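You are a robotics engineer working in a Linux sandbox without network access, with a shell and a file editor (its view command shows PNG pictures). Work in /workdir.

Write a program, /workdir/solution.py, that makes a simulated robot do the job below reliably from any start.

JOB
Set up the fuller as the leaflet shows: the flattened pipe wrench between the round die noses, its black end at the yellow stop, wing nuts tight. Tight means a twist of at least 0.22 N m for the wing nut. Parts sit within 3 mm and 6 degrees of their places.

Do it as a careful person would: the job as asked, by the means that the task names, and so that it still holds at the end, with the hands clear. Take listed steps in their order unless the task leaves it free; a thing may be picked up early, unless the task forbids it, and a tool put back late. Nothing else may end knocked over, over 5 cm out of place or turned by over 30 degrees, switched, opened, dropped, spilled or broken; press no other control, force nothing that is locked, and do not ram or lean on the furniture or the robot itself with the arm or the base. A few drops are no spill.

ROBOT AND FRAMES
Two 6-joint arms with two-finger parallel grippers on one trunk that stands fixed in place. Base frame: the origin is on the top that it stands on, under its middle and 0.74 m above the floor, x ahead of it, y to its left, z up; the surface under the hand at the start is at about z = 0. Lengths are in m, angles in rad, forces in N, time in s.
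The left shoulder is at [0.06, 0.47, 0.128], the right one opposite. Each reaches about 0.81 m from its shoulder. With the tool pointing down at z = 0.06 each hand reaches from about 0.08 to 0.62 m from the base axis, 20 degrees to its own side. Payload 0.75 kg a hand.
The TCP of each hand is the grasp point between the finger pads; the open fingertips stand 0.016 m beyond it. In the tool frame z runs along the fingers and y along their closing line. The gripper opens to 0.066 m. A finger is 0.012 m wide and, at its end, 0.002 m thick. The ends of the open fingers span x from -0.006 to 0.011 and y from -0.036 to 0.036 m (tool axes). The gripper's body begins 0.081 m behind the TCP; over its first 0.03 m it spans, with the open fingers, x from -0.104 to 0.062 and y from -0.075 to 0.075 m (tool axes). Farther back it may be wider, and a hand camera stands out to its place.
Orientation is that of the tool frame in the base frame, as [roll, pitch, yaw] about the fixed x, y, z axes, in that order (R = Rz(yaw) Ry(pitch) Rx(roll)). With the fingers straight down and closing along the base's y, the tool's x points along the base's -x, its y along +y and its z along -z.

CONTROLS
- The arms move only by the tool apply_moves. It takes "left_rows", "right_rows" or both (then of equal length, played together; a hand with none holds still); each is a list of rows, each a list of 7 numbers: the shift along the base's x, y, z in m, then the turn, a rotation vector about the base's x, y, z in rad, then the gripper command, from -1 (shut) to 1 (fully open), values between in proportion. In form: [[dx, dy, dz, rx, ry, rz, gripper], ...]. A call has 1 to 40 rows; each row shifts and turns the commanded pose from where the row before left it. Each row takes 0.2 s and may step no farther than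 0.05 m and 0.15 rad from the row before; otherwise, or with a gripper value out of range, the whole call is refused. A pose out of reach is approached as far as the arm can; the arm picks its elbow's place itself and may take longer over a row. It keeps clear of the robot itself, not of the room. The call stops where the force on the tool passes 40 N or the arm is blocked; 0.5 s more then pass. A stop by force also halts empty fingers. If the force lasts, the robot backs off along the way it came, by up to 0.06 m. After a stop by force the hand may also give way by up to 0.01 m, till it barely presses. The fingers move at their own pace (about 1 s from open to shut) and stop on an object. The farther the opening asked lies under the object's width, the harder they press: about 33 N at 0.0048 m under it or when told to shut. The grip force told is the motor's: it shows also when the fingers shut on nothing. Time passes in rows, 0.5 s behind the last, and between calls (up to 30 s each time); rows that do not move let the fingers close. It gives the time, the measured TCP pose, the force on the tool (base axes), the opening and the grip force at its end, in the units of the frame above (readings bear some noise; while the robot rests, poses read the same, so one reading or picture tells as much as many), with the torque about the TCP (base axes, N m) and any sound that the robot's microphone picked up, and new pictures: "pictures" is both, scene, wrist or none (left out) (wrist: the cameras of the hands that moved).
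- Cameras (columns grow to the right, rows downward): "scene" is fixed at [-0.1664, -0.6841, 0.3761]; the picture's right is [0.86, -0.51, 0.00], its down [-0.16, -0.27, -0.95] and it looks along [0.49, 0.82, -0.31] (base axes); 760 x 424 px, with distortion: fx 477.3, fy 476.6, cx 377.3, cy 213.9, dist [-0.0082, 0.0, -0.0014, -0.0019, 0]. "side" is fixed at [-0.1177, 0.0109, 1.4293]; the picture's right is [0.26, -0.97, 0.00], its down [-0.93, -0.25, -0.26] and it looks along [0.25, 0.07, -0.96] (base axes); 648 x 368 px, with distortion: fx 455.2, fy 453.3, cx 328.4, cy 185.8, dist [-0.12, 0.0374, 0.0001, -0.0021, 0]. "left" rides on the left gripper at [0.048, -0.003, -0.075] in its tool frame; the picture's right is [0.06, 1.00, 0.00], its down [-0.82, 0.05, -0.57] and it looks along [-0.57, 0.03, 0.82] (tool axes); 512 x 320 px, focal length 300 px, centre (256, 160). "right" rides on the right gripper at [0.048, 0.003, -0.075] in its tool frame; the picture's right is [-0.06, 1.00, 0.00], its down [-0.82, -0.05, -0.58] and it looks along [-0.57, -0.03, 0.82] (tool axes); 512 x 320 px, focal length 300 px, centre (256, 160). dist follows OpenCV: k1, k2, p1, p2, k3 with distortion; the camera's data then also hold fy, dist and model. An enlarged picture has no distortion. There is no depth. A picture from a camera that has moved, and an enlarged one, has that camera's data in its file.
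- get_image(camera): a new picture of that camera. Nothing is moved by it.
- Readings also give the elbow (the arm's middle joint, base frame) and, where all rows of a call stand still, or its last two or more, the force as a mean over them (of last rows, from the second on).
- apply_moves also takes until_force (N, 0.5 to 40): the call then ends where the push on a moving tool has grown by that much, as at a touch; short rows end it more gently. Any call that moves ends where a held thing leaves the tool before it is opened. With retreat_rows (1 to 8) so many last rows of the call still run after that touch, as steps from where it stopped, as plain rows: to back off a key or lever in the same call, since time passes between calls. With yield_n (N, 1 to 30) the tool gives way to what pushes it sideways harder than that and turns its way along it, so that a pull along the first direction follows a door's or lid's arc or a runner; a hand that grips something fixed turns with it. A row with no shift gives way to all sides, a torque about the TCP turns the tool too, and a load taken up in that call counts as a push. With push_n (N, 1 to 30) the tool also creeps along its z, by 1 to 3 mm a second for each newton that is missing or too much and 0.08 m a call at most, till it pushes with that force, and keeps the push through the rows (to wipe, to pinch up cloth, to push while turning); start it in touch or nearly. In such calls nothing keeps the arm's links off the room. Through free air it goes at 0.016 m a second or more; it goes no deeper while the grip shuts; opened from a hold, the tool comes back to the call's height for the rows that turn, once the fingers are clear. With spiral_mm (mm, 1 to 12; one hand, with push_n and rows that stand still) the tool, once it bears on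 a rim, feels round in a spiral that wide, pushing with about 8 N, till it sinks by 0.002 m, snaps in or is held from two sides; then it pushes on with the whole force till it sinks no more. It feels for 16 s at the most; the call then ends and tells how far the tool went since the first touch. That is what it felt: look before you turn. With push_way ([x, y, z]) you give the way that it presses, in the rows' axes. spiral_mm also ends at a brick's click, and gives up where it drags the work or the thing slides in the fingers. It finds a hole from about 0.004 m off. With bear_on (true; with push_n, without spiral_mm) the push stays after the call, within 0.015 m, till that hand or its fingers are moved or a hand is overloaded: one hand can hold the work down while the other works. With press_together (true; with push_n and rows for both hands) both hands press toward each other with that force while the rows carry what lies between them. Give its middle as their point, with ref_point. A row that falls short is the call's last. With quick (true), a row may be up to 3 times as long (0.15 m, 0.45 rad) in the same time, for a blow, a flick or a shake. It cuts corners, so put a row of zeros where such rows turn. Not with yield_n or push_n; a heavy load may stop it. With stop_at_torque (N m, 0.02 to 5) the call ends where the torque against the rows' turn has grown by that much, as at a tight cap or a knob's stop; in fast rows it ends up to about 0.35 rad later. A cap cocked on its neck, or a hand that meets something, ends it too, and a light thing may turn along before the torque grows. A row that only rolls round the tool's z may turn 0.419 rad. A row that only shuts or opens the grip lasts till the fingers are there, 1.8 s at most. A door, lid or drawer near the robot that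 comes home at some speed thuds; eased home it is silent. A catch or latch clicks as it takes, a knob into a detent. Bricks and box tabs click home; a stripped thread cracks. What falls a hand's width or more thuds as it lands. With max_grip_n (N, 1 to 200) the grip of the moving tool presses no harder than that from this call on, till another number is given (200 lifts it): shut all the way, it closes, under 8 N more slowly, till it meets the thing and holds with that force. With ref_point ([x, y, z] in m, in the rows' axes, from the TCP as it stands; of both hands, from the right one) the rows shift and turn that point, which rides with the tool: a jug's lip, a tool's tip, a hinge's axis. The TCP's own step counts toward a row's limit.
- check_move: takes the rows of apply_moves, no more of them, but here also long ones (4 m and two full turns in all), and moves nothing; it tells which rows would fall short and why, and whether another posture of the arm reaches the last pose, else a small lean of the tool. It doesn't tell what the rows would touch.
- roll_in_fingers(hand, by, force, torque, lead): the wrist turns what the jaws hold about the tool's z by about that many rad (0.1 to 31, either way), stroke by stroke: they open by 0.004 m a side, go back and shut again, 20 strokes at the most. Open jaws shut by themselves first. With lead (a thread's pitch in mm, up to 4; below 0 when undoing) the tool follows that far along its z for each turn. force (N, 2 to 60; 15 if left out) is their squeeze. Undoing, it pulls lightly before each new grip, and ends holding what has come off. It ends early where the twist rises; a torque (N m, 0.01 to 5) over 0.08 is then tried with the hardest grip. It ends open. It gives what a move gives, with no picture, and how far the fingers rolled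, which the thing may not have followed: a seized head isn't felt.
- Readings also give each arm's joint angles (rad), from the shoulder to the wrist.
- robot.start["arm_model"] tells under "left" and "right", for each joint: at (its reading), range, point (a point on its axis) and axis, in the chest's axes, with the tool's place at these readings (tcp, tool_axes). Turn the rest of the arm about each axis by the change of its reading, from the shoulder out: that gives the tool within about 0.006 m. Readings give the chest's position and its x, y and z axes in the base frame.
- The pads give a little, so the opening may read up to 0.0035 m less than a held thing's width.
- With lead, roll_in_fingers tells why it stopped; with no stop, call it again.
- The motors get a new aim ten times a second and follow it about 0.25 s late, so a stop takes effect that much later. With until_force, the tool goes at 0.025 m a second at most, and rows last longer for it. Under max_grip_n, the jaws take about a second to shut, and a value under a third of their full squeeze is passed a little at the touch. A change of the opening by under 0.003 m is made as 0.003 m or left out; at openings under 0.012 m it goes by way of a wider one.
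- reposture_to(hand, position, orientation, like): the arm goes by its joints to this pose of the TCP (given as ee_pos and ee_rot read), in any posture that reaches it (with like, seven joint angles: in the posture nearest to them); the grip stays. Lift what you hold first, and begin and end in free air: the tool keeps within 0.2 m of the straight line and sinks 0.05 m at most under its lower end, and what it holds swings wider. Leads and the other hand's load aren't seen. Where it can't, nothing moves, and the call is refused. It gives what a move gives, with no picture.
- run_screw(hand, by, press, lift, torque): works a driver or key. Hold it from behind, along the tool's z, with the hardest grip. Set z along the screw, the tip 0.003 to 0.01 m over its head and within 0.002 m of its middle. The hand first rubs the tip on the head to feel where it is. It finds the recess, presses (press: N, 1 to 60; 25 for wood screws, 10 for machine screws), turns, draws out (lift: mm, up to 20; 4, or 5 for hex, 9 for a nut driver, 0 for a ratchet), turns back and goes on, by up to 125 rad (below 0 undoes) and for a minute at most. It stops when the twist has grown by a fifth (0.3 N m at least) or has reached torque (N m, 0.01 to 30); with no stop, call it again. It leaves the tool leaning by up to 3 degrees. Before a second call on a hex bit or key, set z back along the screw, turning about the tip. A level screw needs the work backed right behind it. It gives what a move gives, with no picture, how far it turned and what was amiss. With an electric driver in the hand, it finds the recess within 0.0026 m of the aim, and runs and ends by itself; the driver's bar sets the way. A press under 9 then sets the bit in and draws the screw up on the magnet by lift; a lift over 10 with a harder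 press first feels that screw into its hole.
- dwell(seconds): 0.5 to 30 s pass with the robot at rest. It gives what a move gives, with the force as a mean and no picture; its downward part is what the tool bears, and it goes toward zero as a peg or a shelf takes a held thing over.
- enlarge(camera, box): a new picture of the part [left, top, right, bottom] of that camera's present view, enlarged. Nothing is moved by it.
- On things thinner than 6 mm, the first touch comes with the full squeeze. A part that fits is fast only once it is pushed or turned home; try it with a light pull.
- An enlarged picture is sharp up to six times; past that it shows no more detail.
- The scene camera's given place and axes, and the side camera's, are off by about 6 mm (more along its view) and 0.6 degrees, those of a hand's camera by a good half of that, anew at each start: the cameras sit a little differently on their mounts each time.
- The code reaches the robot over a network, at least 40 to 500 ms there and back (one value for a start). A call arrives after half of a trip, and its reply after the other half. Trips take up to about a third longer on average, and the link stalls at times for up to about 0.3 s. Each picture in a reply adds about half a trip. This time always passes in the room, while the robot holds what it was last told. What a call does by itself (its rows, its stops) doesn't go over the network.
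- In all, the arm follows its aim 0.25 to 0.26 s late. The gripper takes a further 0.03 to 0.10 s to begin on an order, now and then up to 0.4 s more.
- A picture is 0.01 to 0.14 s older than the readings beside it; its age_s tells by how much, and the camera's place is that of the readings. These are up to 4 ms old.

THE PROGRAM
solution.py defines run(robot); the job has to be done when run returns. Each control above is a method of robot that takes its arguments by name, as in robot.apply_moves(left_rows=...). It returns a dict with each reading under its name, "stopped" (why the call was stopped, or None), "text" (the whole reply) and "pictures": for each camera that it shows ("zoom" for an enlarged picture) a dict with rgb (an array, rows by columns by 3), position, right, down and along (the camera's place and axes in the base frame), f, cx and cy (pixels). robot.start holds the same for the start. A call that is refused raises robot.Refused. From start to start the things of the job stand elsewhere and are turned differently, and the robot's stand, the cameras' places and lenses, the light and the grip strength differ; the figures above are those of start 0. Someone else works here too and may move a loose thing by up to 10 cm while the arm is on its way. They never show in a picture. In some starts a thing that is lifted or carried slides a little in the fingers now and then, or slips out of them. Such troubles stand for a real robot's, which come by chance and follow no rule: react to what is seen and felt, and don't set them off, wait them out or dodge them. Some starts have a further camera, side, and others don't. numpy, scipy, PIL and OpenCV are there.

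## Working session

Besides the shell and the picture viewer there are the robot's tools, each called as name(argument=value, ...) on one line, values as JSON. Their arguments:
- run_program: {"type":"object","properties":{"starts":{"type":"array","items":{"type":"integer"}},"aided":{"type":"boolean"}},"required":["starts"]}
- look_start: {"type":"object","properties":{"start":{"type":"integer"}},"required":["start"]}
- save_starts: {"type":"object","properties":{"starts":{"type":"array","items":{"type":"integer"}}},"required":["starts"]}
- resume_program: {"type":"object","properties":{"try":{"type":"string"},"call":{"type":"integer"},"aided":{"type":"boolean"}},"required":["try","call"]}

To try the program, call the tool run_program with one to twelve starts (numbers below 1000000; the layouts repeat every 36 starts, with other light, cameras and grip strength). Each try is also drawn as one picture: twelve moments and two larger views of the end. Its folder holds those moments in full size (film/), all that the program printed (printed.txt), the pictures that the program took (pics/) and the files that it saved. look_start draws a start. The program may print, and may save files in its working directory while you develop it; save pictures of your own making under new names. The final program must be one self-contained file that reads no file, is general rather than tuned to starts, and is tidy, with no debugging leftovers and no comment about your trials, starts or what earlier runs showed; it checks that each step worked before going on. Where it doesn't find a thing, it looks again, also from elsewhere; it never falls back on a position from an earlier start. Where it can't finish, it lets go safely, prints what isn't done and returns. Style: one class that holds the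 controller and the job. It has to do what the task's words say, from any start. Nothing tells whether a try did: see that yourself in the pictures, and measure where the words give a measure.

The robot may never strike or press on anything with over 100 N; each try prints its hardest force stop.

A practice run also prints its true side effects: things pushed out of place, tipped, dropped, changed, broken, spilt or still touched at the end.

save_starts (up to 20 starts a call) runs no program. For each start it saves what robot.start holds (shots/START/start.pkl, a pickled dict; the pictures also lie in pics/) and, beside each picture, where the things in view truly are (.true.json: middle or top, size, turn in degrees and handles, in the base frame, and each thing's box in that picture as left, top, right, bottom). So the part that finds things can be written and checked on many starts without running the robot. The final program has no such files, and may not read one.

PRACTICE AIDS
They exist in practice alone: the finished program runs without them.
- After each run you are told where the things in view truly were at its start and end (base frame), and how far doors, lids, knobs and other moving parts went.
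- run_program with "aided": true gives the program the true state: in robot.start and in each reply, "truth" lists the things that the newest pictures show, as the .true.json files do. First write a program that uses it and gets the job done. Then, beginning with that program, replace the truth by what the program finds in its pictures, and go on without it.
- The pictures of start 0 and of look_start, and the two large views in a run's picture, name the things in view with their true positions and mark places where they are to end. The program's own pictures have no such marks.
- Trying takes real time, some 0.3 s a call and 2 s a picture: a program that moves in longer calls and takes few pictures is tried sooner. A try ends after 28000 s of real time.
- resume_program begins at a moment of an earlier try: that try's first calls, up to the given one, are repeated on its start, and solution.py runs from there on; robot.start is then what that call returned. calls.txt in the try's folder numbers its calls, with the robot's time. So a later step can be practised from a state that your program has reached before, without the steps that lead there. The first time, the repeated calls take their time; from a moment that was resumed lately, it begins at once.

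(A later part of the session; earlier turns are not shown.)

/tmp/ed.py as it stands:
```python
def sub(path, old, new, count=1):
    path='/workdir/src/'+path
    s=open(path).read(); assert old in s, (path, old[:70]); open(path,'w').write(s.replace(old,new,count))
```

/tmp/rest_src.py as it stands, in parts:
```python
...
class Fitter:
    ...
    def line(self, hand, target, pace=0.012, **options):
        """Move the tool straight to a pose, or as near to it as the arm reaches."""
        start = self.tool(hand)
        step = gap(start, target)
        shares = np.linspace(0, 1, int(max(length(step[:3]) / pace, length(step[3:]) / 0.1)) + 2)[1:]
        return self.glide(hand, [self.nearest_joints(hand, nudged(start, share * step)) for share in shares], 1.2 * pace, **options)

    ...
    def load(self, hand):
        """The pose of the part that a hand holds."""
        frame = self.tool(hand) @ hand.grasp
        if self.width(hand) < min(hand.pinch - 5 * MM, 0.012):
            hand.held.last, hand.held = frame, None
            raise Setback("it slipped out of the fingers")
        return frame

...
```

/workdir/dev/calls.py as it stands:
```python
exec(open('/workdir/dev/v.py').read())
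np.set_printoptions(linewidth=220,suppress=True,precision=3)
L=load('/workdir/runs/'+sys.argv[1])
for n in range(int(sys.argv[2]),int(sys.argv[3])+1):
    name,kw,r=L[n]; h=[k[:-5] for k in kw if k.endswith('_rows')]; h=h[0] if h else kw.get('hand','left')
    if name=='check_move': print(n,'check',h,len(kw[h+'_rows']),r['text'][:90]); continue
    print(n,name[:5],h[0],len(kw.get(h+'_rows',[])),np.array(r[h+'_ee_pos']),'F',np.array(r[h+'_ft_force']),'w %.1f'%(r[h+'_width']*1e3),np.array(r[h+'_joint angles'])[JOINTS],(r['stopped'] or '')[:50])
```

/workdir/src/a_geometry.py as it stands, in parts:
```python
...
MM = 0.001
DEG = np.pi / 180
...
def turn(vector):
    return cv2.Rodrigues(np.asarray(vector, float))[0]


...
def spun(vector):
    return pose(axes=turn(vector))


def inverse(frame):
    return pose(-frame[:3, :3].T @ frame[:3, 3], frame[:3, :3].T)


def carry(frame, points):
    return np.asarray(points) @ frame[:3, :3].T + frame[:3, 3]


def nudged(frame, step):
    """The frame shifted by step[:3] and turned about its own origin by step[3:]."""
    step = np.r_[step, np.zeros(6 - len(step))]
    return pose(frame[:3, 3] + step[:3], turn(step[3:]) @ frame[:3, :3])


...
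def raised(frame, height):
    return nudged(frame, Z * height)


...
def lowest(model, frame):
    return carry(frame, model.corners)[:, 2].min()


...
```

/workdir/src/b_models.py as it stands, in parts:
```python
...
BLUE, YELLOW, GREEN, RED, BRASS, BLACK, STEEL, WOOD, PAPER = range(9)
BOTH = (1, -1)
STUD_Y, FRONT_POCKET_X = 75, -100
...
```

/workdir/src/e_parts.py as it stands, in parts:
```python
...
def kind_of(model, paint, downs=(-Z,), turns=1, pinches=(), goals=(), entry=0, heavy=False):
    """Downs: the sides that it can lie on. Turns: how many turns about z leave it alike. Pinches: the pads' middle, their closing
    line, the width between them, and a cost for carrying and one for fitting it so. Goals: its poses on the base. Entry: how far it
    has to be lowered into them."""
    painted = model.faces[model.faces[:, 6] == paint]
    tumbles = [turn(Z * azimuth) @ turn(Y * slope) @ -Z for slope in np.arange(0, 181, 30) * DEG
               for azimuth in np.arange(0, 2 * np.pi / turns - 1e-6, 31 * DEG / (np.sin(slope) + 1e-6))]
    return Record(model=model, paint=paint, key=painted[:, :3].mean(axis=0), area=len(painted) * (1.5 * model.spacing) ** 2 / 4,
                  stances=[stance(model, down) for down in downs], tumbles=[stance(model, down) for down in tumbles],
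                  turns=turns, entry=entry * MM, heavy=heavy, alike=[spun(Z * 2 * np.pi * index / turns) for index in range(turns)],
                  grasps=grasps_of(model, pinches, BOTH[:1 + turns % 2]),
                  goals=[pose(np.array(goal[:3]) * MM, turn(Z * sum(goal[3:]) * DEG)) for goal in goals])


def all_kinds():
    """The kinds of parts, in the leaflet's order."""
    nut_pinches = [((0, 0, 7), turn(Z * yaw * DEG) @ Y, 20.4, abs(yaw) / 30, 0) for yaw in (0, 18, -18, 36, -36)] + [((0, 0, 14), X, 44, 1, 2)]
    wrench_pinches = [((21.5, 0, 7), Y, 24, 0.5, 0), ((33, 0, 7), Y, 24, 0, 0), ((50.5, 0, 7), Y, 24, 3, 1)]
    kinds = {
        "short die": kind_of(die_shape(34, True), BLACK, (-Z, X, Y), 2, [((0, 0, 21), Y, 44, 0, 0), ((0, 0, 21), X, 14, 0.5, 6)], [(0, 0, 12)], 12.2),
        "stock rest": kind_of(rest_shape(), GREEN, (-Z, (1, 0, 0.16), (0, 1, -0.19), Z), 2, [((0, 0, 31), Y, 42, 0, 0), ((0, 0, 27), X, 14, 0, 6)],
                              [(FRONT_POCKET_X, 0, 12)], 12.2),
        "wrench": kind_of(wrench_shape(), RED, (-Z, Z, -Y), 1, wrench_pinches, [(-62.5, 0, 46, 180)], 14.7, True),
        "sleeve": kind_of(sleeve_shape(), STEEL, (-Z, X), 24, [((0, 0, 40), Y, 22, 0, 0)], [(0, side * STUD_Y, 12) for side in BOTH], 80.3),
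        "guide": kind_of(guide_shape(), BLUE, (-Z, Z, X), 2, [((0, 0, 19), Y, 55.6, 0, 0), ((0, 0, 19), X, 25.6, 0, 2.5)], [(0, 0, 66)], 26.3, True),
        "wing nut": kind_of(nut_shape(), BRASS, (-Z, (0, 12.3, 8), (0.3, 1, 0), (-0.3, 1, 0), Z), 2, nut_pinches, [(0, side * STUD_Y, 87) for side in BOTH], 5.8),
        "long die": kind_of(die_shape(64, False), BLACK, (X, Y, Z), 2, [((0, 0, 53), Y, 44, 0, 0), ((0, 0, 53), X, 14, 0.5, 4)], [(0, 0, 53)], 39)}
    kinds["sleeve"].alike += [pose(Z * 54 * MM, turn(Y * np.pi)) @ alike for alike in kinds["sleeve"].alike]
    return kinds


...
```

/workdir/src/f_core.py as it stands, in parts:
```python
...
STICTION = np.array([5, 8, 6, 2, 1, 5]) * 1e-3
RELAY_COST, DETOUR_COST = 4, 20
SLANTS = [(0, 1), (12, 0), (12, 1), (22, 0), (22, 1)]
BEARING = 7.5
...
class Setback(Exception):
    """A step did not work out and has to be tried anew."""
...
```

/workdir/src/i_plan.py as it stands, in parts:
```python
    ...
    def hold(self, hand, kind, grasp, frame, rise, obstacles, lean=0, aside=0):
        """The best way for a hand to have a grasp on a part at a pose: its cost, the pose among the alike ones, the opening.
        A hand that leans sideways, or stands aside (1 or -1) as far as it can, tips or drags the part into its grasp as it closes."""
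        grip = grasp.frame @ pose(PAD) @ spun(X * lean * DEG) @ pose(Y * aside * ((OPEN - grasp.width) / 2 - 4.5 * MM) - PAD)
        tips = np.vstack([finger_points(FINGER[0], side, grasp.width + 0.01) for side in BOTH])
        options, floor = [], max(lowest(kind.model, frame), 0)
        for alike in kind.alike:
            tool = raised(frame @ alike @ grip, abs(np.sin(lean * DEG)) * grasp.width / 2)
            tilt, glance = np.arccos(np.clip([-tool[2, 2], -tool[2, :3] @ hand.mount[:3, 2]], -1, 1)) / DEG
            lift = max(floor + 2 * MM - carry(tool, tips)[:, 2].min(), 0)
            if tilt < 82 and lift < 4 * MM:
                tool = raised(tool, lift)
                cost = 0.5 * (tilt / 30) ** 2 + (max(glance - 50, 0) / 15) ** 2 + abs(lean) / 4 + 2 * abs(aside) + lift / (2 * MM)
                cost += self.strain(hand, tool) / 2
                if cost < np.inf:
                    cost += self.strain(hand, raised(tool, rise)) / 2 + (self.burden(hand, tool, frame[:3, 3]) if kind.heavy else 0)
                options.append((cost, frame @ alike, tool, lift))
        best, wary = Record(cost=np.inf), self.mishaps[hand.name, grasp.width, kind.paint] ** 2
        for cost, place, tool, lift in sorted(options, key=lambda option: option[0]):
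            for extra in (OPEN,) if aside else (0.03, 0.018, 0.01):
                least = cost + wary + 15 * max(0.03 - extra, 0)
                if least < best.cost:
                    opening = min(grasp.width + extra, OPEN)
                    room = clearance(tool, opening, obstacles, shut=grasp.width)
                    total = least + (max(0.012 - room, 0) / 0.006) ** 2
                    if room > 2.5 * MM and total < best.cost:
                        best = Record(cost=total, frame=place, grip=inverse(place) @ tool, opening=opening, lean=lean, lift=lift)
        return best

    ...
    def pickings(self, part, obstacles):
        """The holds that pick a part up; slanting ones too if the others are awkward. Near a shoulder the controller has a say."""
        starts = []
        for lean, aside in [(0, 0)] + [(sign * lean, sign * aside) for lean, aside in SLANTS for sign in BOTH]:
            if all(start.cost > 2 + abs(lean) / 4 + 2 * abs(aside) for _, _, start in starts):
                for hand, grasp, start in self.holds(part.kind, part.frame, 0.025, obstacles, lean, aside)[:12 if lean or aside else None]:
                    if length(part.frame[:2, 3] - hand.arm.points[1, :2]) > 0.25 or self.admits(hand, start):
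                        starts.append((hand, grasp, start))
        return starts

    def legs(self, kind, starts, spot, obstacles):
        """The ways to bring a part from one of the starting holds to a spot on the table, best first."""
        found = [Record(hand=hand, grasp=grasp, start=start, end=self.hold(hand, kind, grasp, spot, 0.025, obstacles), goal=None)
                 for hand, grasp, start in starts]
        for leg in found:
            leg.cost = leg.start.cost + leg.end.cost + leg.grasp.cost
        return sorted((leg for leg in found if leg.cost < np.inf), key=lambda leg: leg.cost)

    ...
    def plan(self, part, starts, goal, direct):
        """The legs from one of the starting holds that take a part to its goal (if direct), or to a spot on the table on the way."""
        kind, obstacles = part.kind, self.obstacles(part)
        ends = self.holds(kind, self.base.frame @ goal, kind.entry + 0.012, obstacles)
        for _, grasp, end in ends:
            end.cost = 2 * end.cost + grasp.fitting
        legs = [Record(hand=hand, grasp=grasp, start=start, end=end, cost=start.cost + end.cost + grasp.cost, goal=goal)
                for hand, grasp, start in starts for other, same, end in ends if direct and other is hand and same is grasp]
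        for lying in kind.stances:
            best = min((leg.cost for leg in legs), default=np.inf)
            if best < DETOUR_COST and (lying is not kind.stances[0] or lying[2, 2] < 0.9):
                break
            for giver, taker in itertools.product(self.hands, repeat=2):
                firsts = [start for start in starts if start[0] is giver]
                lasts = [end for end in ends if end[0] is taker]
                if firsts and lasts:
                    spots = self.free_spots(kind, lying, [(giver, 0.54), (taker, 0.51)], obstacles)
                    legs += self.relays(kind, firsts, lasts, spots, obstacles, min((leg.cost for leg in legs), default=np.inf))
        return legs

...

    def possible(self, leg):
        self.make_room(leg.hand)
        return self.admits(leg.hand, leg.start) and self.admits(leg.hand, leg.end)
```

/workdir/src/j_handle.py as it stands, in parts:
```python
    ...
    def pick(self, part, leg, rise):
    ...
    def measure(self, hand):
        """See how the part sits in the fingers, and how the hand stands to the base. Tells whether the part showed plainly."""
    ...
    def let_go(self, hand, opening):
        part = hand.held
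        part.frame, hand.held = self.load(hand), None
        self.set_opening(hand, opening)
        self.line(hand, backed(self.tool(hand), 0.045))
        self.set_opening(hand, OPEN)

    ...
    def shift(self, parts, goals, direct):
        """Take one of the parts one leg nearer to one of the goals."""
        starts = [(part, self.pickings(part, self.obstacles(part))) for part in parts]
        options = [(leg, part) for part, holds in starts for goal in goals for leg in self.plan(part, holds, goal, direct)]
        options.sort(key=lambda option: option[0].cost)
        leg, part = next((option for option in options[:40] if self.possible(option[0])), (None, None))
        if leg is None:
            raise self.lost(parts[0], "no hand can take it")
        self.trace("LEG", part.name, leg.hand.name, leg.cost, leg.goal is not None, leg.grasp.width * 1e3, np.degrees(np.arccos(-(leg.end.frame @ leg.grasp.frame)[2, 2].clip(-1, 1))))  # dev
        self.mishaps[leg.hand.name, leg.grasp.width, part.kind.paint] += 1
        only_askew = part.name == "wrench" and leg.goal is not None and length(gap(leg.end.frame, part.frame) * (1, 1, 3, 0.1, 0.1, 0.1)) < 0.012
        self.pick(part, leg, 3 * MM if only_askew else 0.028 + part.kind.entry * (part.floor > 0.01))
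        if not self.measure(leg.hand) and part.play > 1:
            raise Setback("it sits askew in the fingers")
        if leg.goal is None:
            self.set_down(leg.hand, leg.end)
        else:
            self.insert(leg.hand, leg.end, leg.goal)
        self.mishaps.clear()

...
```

```bash
cd /workdir; python3 - <<'E'
exec(open('/tmp/ed.py').read())
sub('e_parts.py', """[((0, 0, 40), Y, 22, 0, 0)], [(0, side * STUD_Y, 12) for side in BOTH], 80.3),""",
"""[((0, 0, 40), Y, 22, 0, 0), ((0, 0, 33), Y, 22, 1, 1)],
                          [(0, side * STUD_Y, 12) for side in BOTH], 80.3),""")
sub('e_parts.py', """    return kinds
""", """    kinds["wrench"].towed = kind_of(kinds["wrench"].model, RED, pinches=[((81, 26, 8), X, 30, 0, 0), ((33, 0, 7), Y, 24, 0, 0), ((104, 0, 8), Y, 26, 1, 0)])
    return kinds
""")
sub('e_parts.py', "turns=turns, entry=entry * MM, heavy=heavy, alike=", "turns=turns, entry=entry * MM, heavy=heavy, towed=None,\n                  alike=")
sub('f_core.py', "RELAY_COST, DETOUR_COST = 4, 20", "RELAY_COST, TOW_COST, DETOUR_COST = 4, 12, 20")
sub('f_core.py', "(22, 0), (22, 1)]", "(22, 0), (22, 1), (32, 1)]")
sub('i_plan.py', """            if tilt < 82 and lift < 4 * MM:""", """            if tilt < 82 and lift < 4 * MM and not (kind.heavy and rise_across > 6 * MM):""")
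sub('i_plan.py', """            tool = raised(frame @ alike @ grip, abs(np.sin(lean * DEG)) * grasp.width / 2)
""", """            tool = raised(frame @ alike @ grip, rise_across / 2)
""")
sub('i_plan.py', """        options, floor = [], max(lowest(kind.model, frame), 0)
""", """        options, floor, rise_across = [], max(lowest(kind.model, frame), 0), abs(np.sin(lean * DEG)) * grasp.width
""")
sub('i_plan.py', """        starts = []
        for lean, aside in [(0, 0)] + [(sign * lean, sign * aside) for lean, aside in SLANTS for sign in BOTH]:
            if all(start.cost > 2 + abs(lean) / 4 + 2 * abs(aside) for _, _, start in starts):
                for hand, grasp, start in self.holds(part.kind, part.frame, 0.025, obstacles, lean, aside)[:12 if lean or aside else None]:
""", """        starts, slants = [], [(0, 0)] + [(sign * lean, sign * aside) for lean, aside in SLANTS for sign in BOTH]
        for spin, (lean, aside) in itertools.product((0, 7.5, 3.75, 11.25) if part.kind.turns > 2 else (0,), slants):
            if all(not spin and start.cost > 2 + abs(lean) / 4 + 2 * abs(aside) for _, _, start in starts):
                holds = self.holds(part.kind, part.frame @ spun(Z * spin * DEG), 0.025, obstacles, lean, aside)
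                for hand, grasp, start in holds[:12 if lean or aside else None]:
""")
sub('i_plan.py', """end=self.hold(hand, kind, grasp, spot, 0.025, obstacles), goal=None)""", """end=self.hold(hand, kind, grasp, spot, 0.025, obstacles), goal=None, towed=False)""")
sub('i_plan.py', """cost=start.cost + end.cost + grasp.cost, goal=goal)""", """cost=start.cost + end.cost + grasp.cost, goal=goal, towed=False)""")
sub('i_plan.py', """    def possible(self, leg):""", """    def tows(self, part):
        \"\"\"Legs that slide a part that is hard to pick up over the table, to where it is easier.\"\"\"
        towed, obstacles = part.kind.towed, self.obstacles(part)
        starts, low = self.holds(towed, part.frame, 0.025, obstacles), cKDTree(obstacles[obstacles[:, 2] < 0.03, :2])
        for angle, distance in itertools.product(np.arange(0, 360, 30) * DEG, (0.05, 0.09)):
            way = [nudged(part.frame, turn(Z * angle) @ X * share * distance) for share in np.linspace(0, 1, 7)]
            room = [low.query(carry(frame, part.model.skin)[:, :2])[0].min() for frame in way]
            for _, _, onward in self.holds(part.kind, way[-1], 0.025, obstacles)[:1] if min(room) >= min(room[0], 0.015) else ():
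                for leg in self.legs(towed, starts, way[-1], obstacles)[:4]:
                    leg.cost, leg.towed = leg.cost + TOW_COST + onward.cost, True
                    yield leg

    def possible(self, leg):""")
sub('j_handle.py', """        options.sort(key=lambda option: option[0].cost)
""", """        options += [(leg, part) for part, holds in starts if part.kind.towed and all(hold.cost > 6 for _, _, hold in holds) for leg in self.tows(part)]
        options.sort(key=lambda option: option[0].cost)
""")
sub('j_handle.py', """[2, 2].clip(-1, 1))))  # dev""", """[2, 2].clip(-1, 1))), "start", leg.start.cost, "lean", leg.start.lean, "TOW" * leg.towed)  # dev""")
sub('j_handle.py', """        self.pick(part, leg, 3 * MM if only_askew else 0.028 + part.kind.entry * (part.floor > 0.01))
        if not self.measure(leg.hand) and part.play > 1:
            raise Setback("it sits askew in the fingers")
        if leg.goal is None:
""", """        self.pick(part, leg, 1 * MM if leg.towed else 3 * MM if only_askew else 0.028 + part.kind.entry * (part.floor > 0.01))
        if leg.towed:
            self.line(leg.hand, leg.end.frame @ inverse(leg.hand.grasp), 0.007, touching=True)
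            self.let_go(leg.hand, leg.end.opening)
        elif not self.measure(leg.hand) and part.play > 1:
            raise Setback("it sits askew in the fingers")
        elif leg.goal is None:
""")
E
python3 dev/build.py; cat dev/t_plan.py
```

```text
1847 lines
exec(open('/workdir/dev/v.py').read())
import json
NM={'guide':'guide','stock rest':'rest','wrench':'wrench','sleeve':'sleeve','wing nut':'nut','short die':'short','long die':'long'}
def truth_of(s):
    T={}
    for f in glob.glob(f'/workdir/shots/{s}/pics/*.true.json'):
        d=json.load(open(f)); d=d if isinstance(d,list) else d.get('things',d.get('truth'))
        for t in d: T[(t['name'],round(t['centre'][0],2),round(t['centre'][1],2))]=t
    return truth_frames({'truth':list(T.values())})
F0=None
for s in sys.argv[1:]:
    st=pickle.load(open(f'/workdir/shots/{s}/start.pkl','rb')); F=Fitter(Record(start=st)); TR=truth_of(s); t0=time.time()
    used=set()
    for p in F.parts:
        for i,(n,T) in enumerate(TR):
            if n==NM[p.name] and i not in used: p.frame=T; used.add(i); break
    D=dict(TR)
    if 'short' not in D and 'long' in D: D['short']=pose(D['long'][:3,3]+[-.07,.08,0]); D['rack']=pose(D['long'][:3,3]*[1,1,0]+[-.035,.04,0])
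    if 'rack' not in D: print(s,'no rack'); continue
    F.rack.frame=D['rack']; F.base.frame=pose(D['short'][:3,3]*[1,1,0]+[.031,.28,0]); F.leaflet.frame=D.get('leaflet')
    for p in F.parts:
        if p.name in RACK_SLOTS: p.frame=F.rack.frame@RACK_SLOTS[p.name]
    out=[]; F.allowed=lambda *a:True
    for name,kind in F.kinds.items():
        goals=list(kind.goals); parts=[p for p in F.parts if p.name==name and p.frame is not None]
        if len(parts)<len(goals): out.append(name[:5]+':unseen')
        n=0
        while parts and n<6:
            n+=1
            L=[(leg,p,i) for p in parts for i,g in enumerate(goals) for leg in F.plan(p,F.pickings(p,F.obstacles(p)),g,True)]
            if not L: out.append(name[:5]+':NONE'); break
            leg,p,i=min(L,key=lambda x:x[0].cost); p.frame=leg.end.frame
            tl=np.degrees(np.arccos(-(leg.start.frame@leg.grasp.frame)[2,2].clip(-1,1)))
            if leg.cost>(2.5 if leg.goal is not None else 0): out.append('%s:%s%s%.0f/%.0f(%.1f)'%(name[:5]+(' lean%d'%leg.start.lean if leg.start.lean else ''),leg.hand.name[0],'>' if leg.goal is not None else '~',tl,leg.grasp.width*1e3,leg.cost))
            if leg.goal is not None: goals.pop(i); parts=[q for q in parts if q is not p]; p.leeway=3
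    print(s,'%.0fs'%(time.time()-t0),' '.join(out),flush=True)
```

run_program(starts=[80,75])

```text
start 80: the program ran to its end; ended at 1058 s after 724 calls; force stops 0; side effects: none; picture: runs/034_start80/film.png
truly, at the start (base frame, m): short round-nosed die middle [0.3, -0.2, 0.021], turned -90.0 degrees; stock rest middle [0.167, 0.177, 0.023], turned -89.0 degrees; flattened pipe wrench middle [0.215, 0.487, 0.008], turned -22.0 degrees; die guide middle [0.416, 0.265, 0.013], turned -84.0 degrees; long round-nosed die middle [0.37, -0.28, 0.036], turned -90.0 degrees; spacer sleeve middle [0.112, -0.021, 0.027], turned 91.0 degrees; spacer sleeve middle [0.255, 0.191, 0.027], turned -177.0 degrees; wing nut middle [0.101, -0.126, 0.012], turned -165.0 degrees; wing nut middle [0.228, -0.238, 0.012], turned -66.0 degrees; long flat die middle [0.37, -0.2, 0.036], turned -90.0 degrees; short flat die middle [0.3, -0.28, 0.021], turned -90.0 degrees; leaflet middle [0.676, 0.16, 0.133], turned -93.0 degrees
truly, at the end (base frame, m): short round-nosed die middle [0.33, 0.08, 0.029], turned -90.0 degrees; stock rest middle [0.23, 0.08, 0.035], turned -90.0 degrees; flattened pipe wrench middle [0.267, 0.071, 0.054], turned -90.0 degrees; die guide middle [0.33, 0.08, 0.079], turned -90.0 degrees; long round-nosed die middle [0.33, 0.08, 0.085], turned -90.0 degrees; spacer sleeve middle [0.329, 0.004, 0.039], turned 136.0 degrees; spacer sleeve middle [0.331, 0.155, 0.039], turned -163.0 degrees; wing nut middle [0.33, 0.155, 0.09], turned 145.0 degrees; wing nut middle [0.33, 0.005, 0.09], turned -33.0 degrees; short flat die middle [0.3, -0.28, 0.021], turned -90.0 degrees; long flat die middle [0.37, -0.2, 0.036],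 turned -90.0 degrees

start 75: the program ran to its end; ended at 1446 s after 905 calls; force stops 1, the hardest at 40 N; side effects: none; picture: runs/034_start75/film.png
truly, at the start (base frame, m): short round-nosed die middle [0.25, -0.3, 0.021], turned -90.0 degrees; stock rest middle [0.163, 0.035, 0.023], turned -9.0 degrees; flattened pipe wrench middle [0.081, 0.245, 0.008], turned 21.0 degrees; die guide middle [0.269, 0.189, 0.013], turned -23.0 degrees; long round-nosed die middle [0.32, -0.38, 0.036], turned -90.0 degrees; spacer sleeve middle [-0.06, -0.34, 0.027], turned -139.0 degrees; spacer sleeve middle [0.186, -0.08, 0.027], turned 62.0 degrees; wing nut middle [0.098, -0.276, 0.012], turned -54.0 degrees; wing nut middle [0.193, -0.265, 0.012], turned -95.0 degrees; long flat die middle [0.32, -0.3, 0.036], turned -90.0 degrees; short flat die middle [0.25, -0.38, 0.021], turned -90.0 degrees; work gloves middle [0.611, 0.467, 0.013], turned -90.0 degrees; chain middle [0.61, -0.545, 0.025], turned -90.0 degrees; leaflet middle [0.492, -0.07, 0.133], turned -90.0 degrees
truly, at the end (base frame, m): short round-nosed die middle [0.28, -0.021, 0.029], turned -90.0 degrees; stock rest middle [0.18, -0.02, 0.035], turned -90.0 degrees; flattened pipe wrench middle [0.217, -0.012, 0.049], turned 90.0 degrees; die guide middle [0.28, -0.021, 0.079], turned 90.0 degrees; long round-nosed die middle [0.281, -0.021, 0.085], turned -90.0 degrees; spacer sleeve middle [0.28, 0.054, 0.039], turned 165.0 degrees; spacer sleeve middle [0.28, -0.095, 0.039], turned 18.0 degrees; wing nut middle [0.28, 0.055, 0.09], turned 147.0 degrees; wing nut middle [0.28, -0.095, 0.09], turned 148.0 degrees; short flat die middle [0.25, -0.38, 0.021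], turned -90.0 degrees; long flat die middle [0.32, -0.3, 0.036], turned -90.0 degrees; work gloves middle [0.611, 0.467, 0.013], turned -90.0 degrees; chain middle [0.629, -0.56, 0.025], turned -85.0 degrees
```

```bash
cd /workdir; cat runs/034_start75/printed.txt; grep -E "LEG|SETBACK|stopped|examine|SITS wrench|tight route|END" runs/034_start75/trace.txt | grep -v "torque grew" | cut -c1-210; grep -E "LEG wrench|SETBACK" runs/034_start80/trace.txt
```

```text
32 49s LEG short die right 0.74 True 44.00 10.00 start 0.57 lean 0 
64 106s LEG stock rest left 1.11 True 42.00 10.00 start 0.25 lean 0 
108 143s LEG wrench left 11.18 False 24.00 0.00 start 4.97 lean 12 
120 163s tight route 1.38
131 178s LEG wrench left 1.58 True 24.00 10.00 start 0.22 lean 0 
162 225s   SITS wrench 0.51 0.57 off 1.2 0.51 [ 0.1 -1.  -0.   0.4  0.3 -6. ]
186 277s LEG sleeve right 0.01 True 22.00 0.00 start 0.01 lean 0 
237 316s LEG sleeve right 38.57 False 22.00 20.00 start 27.03 lean -22 
237 316s tight route 0.88
247 374s tight route 1.35
252 390s stopped stopped in row 34 (right hand): the force on the tool passed its limit at 40 N (the readings are from after the stop); the commanded pose is now the measured one
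252 390s SETBACK the hand met something
252 390s tight route 14.47
271 426s examine [(0.76, [457, -326, 0], [0.0, 0.0, 1.0], 0), (0.25, [448, -332, 11], [-1.0, 0.0, 0.0], 0), (0.23, [390, -271, 17], [-1.0, -0.0, 0.0], 6)]
273 426s LEG sleeve right 3.89 True 22.00 20.00 start 1.28 lean 0 
273 426s tight route 0.66
285 461s tight route 3.66
312 505s   SITS wrench 0.05 0.07 off 0.5 0.05 [-0.1 -0.2  0.  -0.  -0.2  7.9]
317 518s   SITS wrench 0.05 0.06 off 0.9 0.05 [-0.1  0.8  0.  -0.2  0.  -3.8]
330 542s examine [(0.37, [229, 28, 32], [-0.3, -0.0, 1.0], 0), (0.17, [128, 79, 11], [0.1, 0.0, 1.0], 0), (0.12, [126, 66, 68], [-0.5, 0.0, 0.8], 9)]
341 590s examine [(0.37, [226, 28, 40], [-0.2, -0.0, -1.0], 0), (0.19, [247, 46, 39], [-0.3, 0.4, 0.9], 0), (0.18, [224, 72, 92], [-0.7, -0.5, 0.5], 4)]
354 642s examine [(0.34, [226, 29, 42], [-0.3, -0.0, -1.0], 0), (0.23, [91, 106, 6], [0.1, -0.0, 1.0], 0), (0.18, [98, 107, 56], [-0.5, -0.1, 0.9], 0)]
476 885s LEG wrench left 1.60 True 24.00 10.00 start 0.23 lean 0 
511 925s   SITS wrench 0.55 0.56 off 1.1 0.55 [ 0.4 -1.   0.2  0.4 -6.2 -0.7]
513 925s LEG guide left 0.08 True 55.60 0.00 start 0.02 lean 0 
537 964s stopped stopped in row 5 (left hand): it sank and bears again, or is held from two sides; the commanded pose is now the measured one
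610 983s LEG wing nut right 0.52 True 20.40 0.00 start 0.47 lean 0 
747 1179s LEG wing nut right 1.58 True 20.40 10.00 start 0.70 lean 0 
861 1380s   SITS wrench 0.31 0.34 off 1.3 0.31 [ 0.6 -1.1 -0.1 -0.3 -1.4  1.1]
865 1385s LEG long die right 0.05 True 44.00 0.00 start 0.00 lean 0 
896 1429s   SITS wrench 0.29 0.29 off 1.0 0.29 [ 0.5 -0.8 -0.1  0.   0.9  2.2]
901 1440s   SITS wrench 0.33 0.33 off 1.7 0.33 [ 0.5 -0.9 -0.1  0.5 -1.  19.2]
905 1446s END cpu 753.34
160 178s LEG wrench left 14.27 False 30.00 29.98 start 0.92 lean 0 TOW
230 212s LEG wrench left 2.54 True 24.00 10.00 start 1.52 lean 0 
302 347s SETBACK it is not where it was
389 496s SETBACK it is not where it was
```

View /workdir/runs/034_start75/film.png

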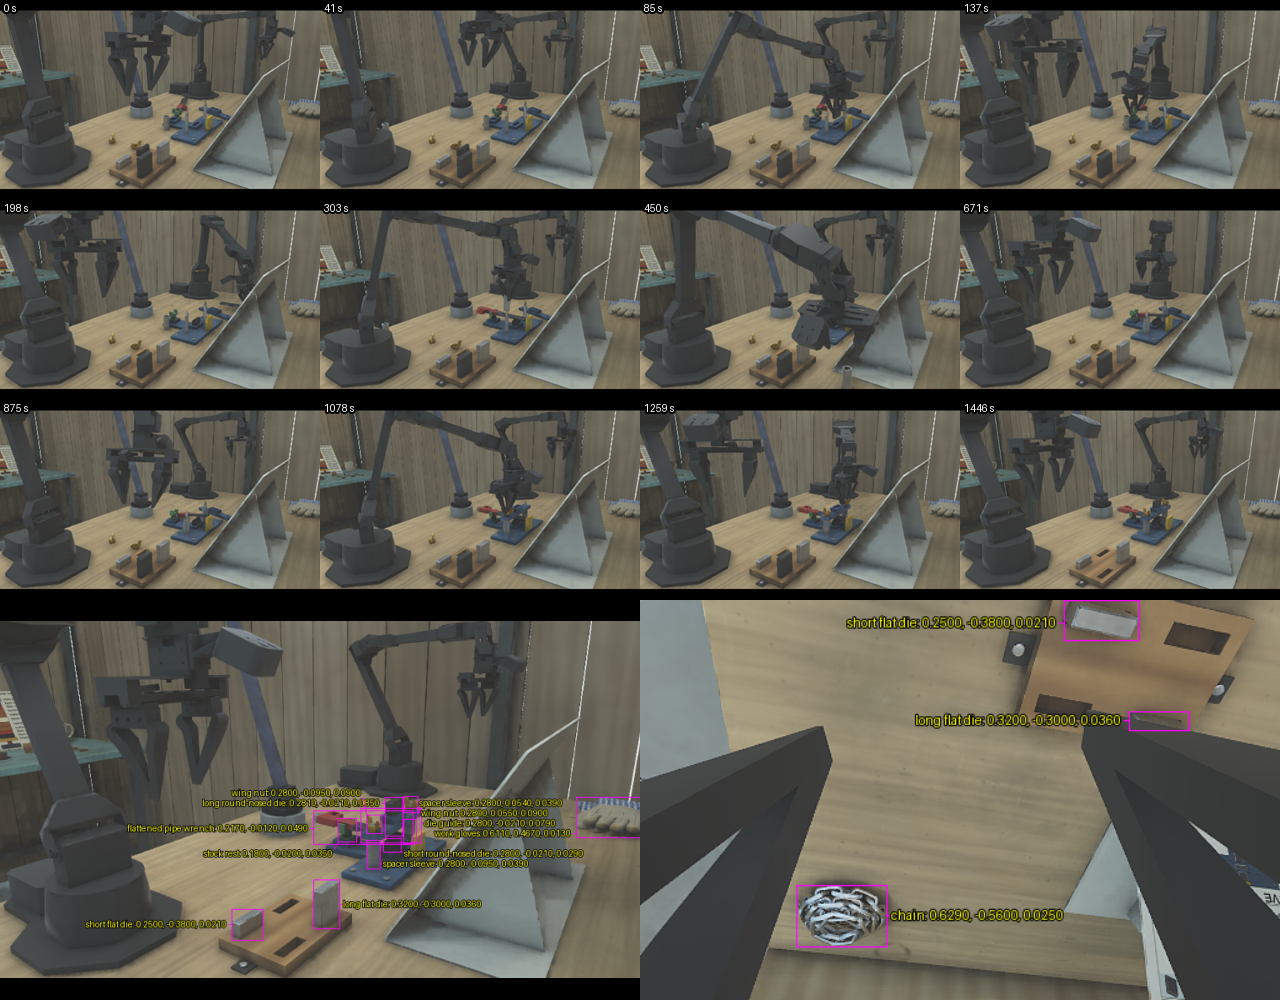

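```bash
cd /workdir; awk '$1>=237 && $1<=312' runs/034_start75/trace.txt | cut -c1-190 | grep -v refused | head -50; python3 dev/calls.py 034_start75 244 287 | grep -v check | cut -c1-150
```

```text
237 316s LEG sleeve right 38.57 False 22.00 20.00 start 27.03 lean -22 
237 316s tight route 0.88
240 365s   sight sleeve p0.77 0.52 [ 0.3  1.3 -0.1  1.6 -4.   8.7]
242 368s   sight sleeve p0.70 0.53 [-1.  -0.4 -0.2  2.5  1.1  0.5]
244 370s   sight sleeve p0.57 0.42 [-0.7 -0.6 -0.1 -0.3 -1.   0.6]
245 371s grip sleeve [ 0.2 -0.8 -0.8 -3.6 -3.7 -1. ] 20.70 22.00
247 374s   held sleeve 0.54 0.56 0.54 [ 0.6 -0.4  0.4 23.3 -0.7 -0.2]
247 374s   base False 0.00 [0. 0. 0. 0. 0. 0.]
247 374s tight route 1.35
251 382s   held sleeve 0.46 0.48 0.46 [ -0.2   0.4  -0.2 -20.    1.   -0.2]
251 382s   base False 0.00 [0. 0. 0. 0. 0. 0.]
252 390s stopped stopped in row 34 (right hand): the force on the tool passed its limit at 40 N (the readings are from after the stop); the commanded pose is now the measured one
252 390s SETBACK the hand met something
252 390s tight route 14.47
256 403s   held sleeve 0.22 0.55 SLID 0.55 [  3.5  -0.1 -12.   -0.5 238.5  -2.4]
256 403s   base True 0.56 [-0.1 -0.3 -0.2 -0.4  0.   1.2]
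258 406s lower [ 0.5 -0.5  3.4  7.   0.4  4.6] [-11.   -1.5  10.2]
262 412s CHECKPOINT sleeve
271 426s examine [(0.76, [457, -326, 0], [0.0, 0.0, 1.0], 0), (0.25, [448, -332, 11], [-1.0, 0.0, 0.0], 0), (0.23, [390, -271, 17], [-1.0, -0.0, 0.0], 6)]
271 426s CHECKPOINT sleeve
273 426s LEG sleeve right 3.89 True 22.00 20.00 start 1.28 lean 0 
273 426s tight route 0.66
276 450s   sight sleeve p0.99 0.60 [ 0.6 -0.7  0.4 -2.1 -1.1  2.4]
278 453s   sight sleeve p0.97 0.40 [-0.4  0.1 -0.4 -0.  -0.1 -0. ]
282 456s   sight sleeve p0.98 0.50 [ 0.2  0.3 -0.1 -3.7  0.9 -4.2]
283 458s grip sleeve [ 0.3  0.2  0.7  0.4  1.1 -4.2] 20.70 22.00
285 461s   held sleeve 0.54 0.57 0.54 [-0.2 -0.  -0.3 -0.7  2.5 -0.2]
285 461s   base False 0.00 [0. 0. 0. 0. 0. 0.]
285 461s tight route 3.66
288 470s   held sleeve 0.47 0.57 SLID 0.57 [-0.6 -0.   1.3 -0.7  6.4 -0.1]
288 470s   base True 0.52 [-0.5  0.3  0.1  0.3  0.4 -0.1]
288 470s hover [ 1.8  1.1 95.9 -0.2  8.9  0.7]
291 473s   held sleeve 0.51 0.51 0.51 [ 0.   0.   0.  -0.4  0.2 -0.1]
291 473s   base True 0.53 [-0.4 -0.   0.  -1.   0.9 -0.4]
291 473s hover [-1.  -0.5 90.7  1.1 -1.5  1.3]
294 476s lower [-1.2 -0.6 78.   0.3  0.1  1.1] [0.3 2.2 2.3]
295 477s lower [-0.8 -0.9 71.6  1.3 -1.4  3. ] [-0.2  0.9  0.9]
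296 478s lower [-0.3 -0.3 58.9  6.7 -0.3  1.5] [2.9 6.4 1.9]
297 480s lower [-0.3 -0.4 49.1  8.4 -2.7 -0.6] [0.3 0.9 2.1]
298 481s lower [-0.1 -0.5 41.3  9.9 -5.  -1. ] [1.8 1.8 2.9]
299 483s lower [-0.1 -0.5 31.7  8.8 -4.7 -4.9] [0.9 1.8 2.1]
300 484s lower [ 0.2 -0.6 21.9  7.2 -5.4 -1.3] [-0.2  2.1  1.2]
301 486s lower [-0.  -0.5 13.7  9.6 -7.1  0.4] [0.2 1.4 3. ]
302 487s lower [ 0.3 -0.4  5.5 10.6 -6.4 -2.1] [1.5 2.5 2.7]
303 488s lower [ 0.1 -0.6 -0.9  8.4 -4.3  2.4] [-4.5 -7.2 -0.2]
303 488s seated [ 0.1 -0.6 -0.9  8.4 -4.3  2.4]
307 492s   base True 0.43 [-0.3  0.2  0.1  0.3  1.1  0.2]
307 492s   SITS sleeve 0.75 0.76 off 1.6 0.75 [-0.  -0.1 -1.5  9.1 -0.9 -0. ]
307 492s CHECKPOINT sleeve
312 505s   base True 0.43 [ 0.   0.  -0.1 -0.4 -0.4 -1.4]
244 apply r 1 [-0.06  -0.313  0.049] F [2.  1.4 0.9] w 65.9 [ 1.326  0.278  2.553  0.899  1.424 -2.772] 
245 apply r 1 [-0.061 -0.314  0.049] F [1.4 0.5 2.8] w 20.7 [ 1.33   0.278  2.553  0.901  1.424 -2.775] 
246 apply r 5 [-0.061 -0.314  0.076] F [ 0.7 -0.9 -6.2] w 20.7 [ 1.33   0.161  2.552  0.888  1.497 -2.679] 
247 apply r 1 [-0.061 -0.314  0.076] F [ 0.5 -0.6 -5.8] w 20.7 [ 1.33   0.161  2.552  0.888  1.497 -2.679] 
249 apply r 40 [-0.062 -0.302  0.15 ] F [ 0.4 -0.1 -5.5] w 20.7 [ 1.337 -0.086  2.47   0.923  1.7   -2.417] 
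250 apply r 22 [ 0.025 -0.122  0.047] F [-1.9 -1.4 12.6] w 20.7 [ 1.107  0.398  2.513  1.806  1.295 -2.875] 
251 apply r 1 [ 0.025 -0.122  0.047] F [-0.5 -2.  13.2] w 20.7 [ 1.107  0.398  2.513  1.806  1.297 -2.875] 
252 apply r 40 [ 0.096 -0.034  0.038] F [1.2 1.8 2.5] w 20.7 [ 1.206  0.449  1.747  0.742  1.121 -2.958] stopped in row 34 (right hand): the force on 
254 apply r 40 [ 0.472 -0.337  0.104] F [0.5 0.8 1.3] w 20.7 [-0.072  0.695  1.4    0.991  1.824 -2.293] 
255 apply r 2 [ 0.466 -0.339  0.072] F [0.5 0.2 1.8] w 20.7 [-0.073  0.74   1.433  0.963  1.784 -2.367] 
256 apply r 1 [ 0.466 -0.339  0.072] F [ 0.2 -0.3  2. ] w 20.7 [-0.073  0.74   1.435  0.963  1.784 -2.367] 
257 apply r 6 [ 0.465 -0.339  0.053] F [-8.6  0.   3.8] w 20.7 [-0.089  0.892  1.384  1.093  1.913 -2.407] 
258 apply r 2 [ 0.468 -0.339  0.054] F [-11.   -1.5  10.2] w 20.7 [-0.089  0.904  1.365  1.103  1.927 -2.409] 
259 apply r 1 [ 0.468 -0.339  0.054] F [-10.   -1.2   9.6] w 50.7 [-0.089  0.904  1.365  1.103  1.929 -2.409] 
260 apply r 4 [ 0.491 -0.378  0.06 ] F [-8.9  2.   2.7] w 50.7 [-0.161  0.972  1.199  1.096  2.025 -2.347] 
261 apply r 1 [ 0.491 -0.378  0.06 ] F [-9.3  1.1  2.3] w 65.5 [-0.161  0.976  1.192  1.096  2.028 -2.342] 
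262 apply r 4 [ 0.517 -0.41   0.064] F [-12.5   3.6   2.8] w 65.5 [-0.213  1.063  0.981  1.115  2.096 -2.246] 
264 apply r 30 [ 0.343 -0.395  0.135] F [-0.1  0.6  3.4] w 65.5 [ 0.178 -0.387  2.327  0.157  0.846 -0.405] 
265 apply r 1 [ 0.343 -0.395  0.134] F [0.4 1.  2.4] w 65.5 [ 0.178 -0.387  2.328  0.159  0.846 -0.405] 
267 apply r 6 [ 0.323 -0.323  0.132] F [-3.4 -3.4 -1.8] w 65.5 [ 0.63  -0.314  2.267 -0.232  0.908  0.757] 
268 apply r 1 [ 0.323 -0.323  0.132] F [-3.3 -3.5 -2. ] w 65.5 [ 0.63  -0.314  2.265 -0.23   0.909  0.757] 
270 apply r 11 [ 0.392 -0.44   0.139] F [-4.5  1.  -1.3] w 65.5 [-0.103 -0.15   2.091  0.38   1.056 -1.302] 
271 apply r 1 [ 0.393 -0.44   0.139] F [-3.9  1.7 -1. ] w 65.5 [-0.105 -0.15   2.091  0.382  1.056 -1.304] 
275 apply r 24 [ 0.462 -0.363  0.12 ] F [-6.4 -1.  -1. ] w 65.5 [0.087 0.194 1.735 0.403 1.178 1.51 ] 
276 apply r 1 [ 0.462 -0.363  0.12 ] F [-6.6 -0.5 -0.6] w 65.5 [0.087 0.194 1.735 0.403 1.178 1.51 ] 
277 apply r 4 [ 0.462 -0.349  0.083] F [ 1.2 -0.5  3.6] w 65.5 [0.119 0.25  1.787 0.424 1.07  1.499] 
278 apply r 1 [ 0.462 -0.349  0.083] F [ 1.1 -0.8  3. ] w 65.5 [0.119 0.25  1.789 0.424 1.068 1.499] 
279 apply r 1 [ 0.461 -0.349  0.081] F [-3.1 -1.3  0.9] w 51.9 [0.12  0.253 1.789 0.424 1.073 1.499] 
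280 apply r 3 [ 0.464 -0.338  0.055] F [ 0.8 -0.2  3.6] w 51.9 [0.148 0.304 1.812 0.442 0.988 1.485] 
281 apply r 1 [ 0.463 -0.337  0.053] F [ 4.8 -0.3  1.4] w 51.9 [0.15  0.305 1.819 0.442 0.981 1.485] 
282 apply r 1 [ 0.462 -0.337  0.053] F [5.3 0.2 0.7] w 51.9 [0.15  0.305 1.82  0.442 0.981 1.485] 
283 apply r 1 [ 0.462 -0.337  0.051] F [ 4.4 -0.9  0.4] w 20.7 [0.152 0.304 1.824 0.443 0.976 1.48 ] 
284 apply r 5 [ 0.46  -0.337  0.075] F [ 0.1  0.  -5.9] w 20.7 [0.152 0.269 1.789 0.422 1.054 1.524] 
285 apply r 1 [ 0.46  -0.337  0.075] F [ 0.8 -0.8 -5.9] w 20.7 [0.154 0.269 1.789 0.422 1.054 1.524] 
287 apply r 32 [0.283 0.053 0.162] F [ 8.2 15.7  1.1] w 20.7 [1.056 0.656 0.852 0.325 1.449 2.089] 
```

```bash
cd /workdir; ls runs/034_start75 | grep -E "wrench" | tail -22 | tr '\n' ' '; python3 - <<'E'
import cv2,glob,numpy as np
fs=[f for n in (312,330,484,511,861,896) for f in sorted(glob.glob('/workdir/runs/034_start75/s%04d_*'%n)) if 'base' not in f][:9]
if len(fs)<9: fs+=sorted(glob.glob('/workdir/runs/034_start75/s048*wrench*'))[:9-len(fs)]
ims=[cv2.imread(f) for f in fs]; ims+=[ims[0]*0]*(9-len(ims))
cv2.imwrite('/tmp/s.jpg',np.vstack([np.hstack(ims[i:i+3]) for i in (0,3,6)]))
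import pickle
np.set_printoptions(precision=3,suppress=True,linewidth=200)
for g in pickle.load(open('/workdir/runs/034_start75/glides.pkl','rb')):
    if g[9]=='sleeve' and g[10]>38: print(g[10],g[1],g[3],g[7])
E
```

```text
s0123_held_wrench_0.53_0.53.jpg s0134_sight_wrench_p0.64.jpg s0136_sight_wrench_p0.77.jpg s0139_sight_wrench_p0.67.jpg s0142_held_wrench_0.70_0.73.jpg s0145_held_wrench_0.70_0.70.jpg s0148_held_wrench_0.68_0.68.jpg s0153_held_wrench_0.65_0.66.jpg s0162_SITS_wrench_0.51_0.57_off_1.2.jpg s0312_SITS_wrench_0.05_0.07_off_0.5.jpg s0317_SITS_wrench_0.05_0.06_off_0.9.jpg s0479_sight_wrench_p0.47.jpg s0482_sight_wrench_p0.44.jpg s0487_sight_wrench_p0.46.jpg s0492_held_wrench_0.58_0.60.jpg s0495_held_wrench_0.66_0.67.jpg s0497_held_wrench_0.68_0.68.jpg s0502_held_wrench_0.67_0.67.jpg s0511_SITS_wrench_0.55_0.56_off_1.1.jpg s0861_SITS_wrench_0.31_0.34_off_1.3.jpg s0896_SITS_wrench_0.29_0.29_off_1.0.jpg s0901_SITS_wrench_0.33_0.33_off_1.7.jpg 63 [ 1.333  0.159  2.552  0.89   1.497 -2.676] [1.307 0.497 1.535 0.113 0.753 2.83 ] [ 1.108  0.397  2.513  1.807  1.295 -2.873]
155 [ 1.108  0.398  2.513  1.808  1.296 -2.874] [1.298 0.524 1.543 0.148 0.726 2.794] [ 1.207  0.449  1.747  0.742  1.121 -2.958]
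43 [ 1.207  0.449  1.747  0.742  1.121 -2.958] [-0.071  0.744  1.422  0.966  1.791 -2.362] [-0.072  0.738  1.434  0.964  1.783 -2.366]
```

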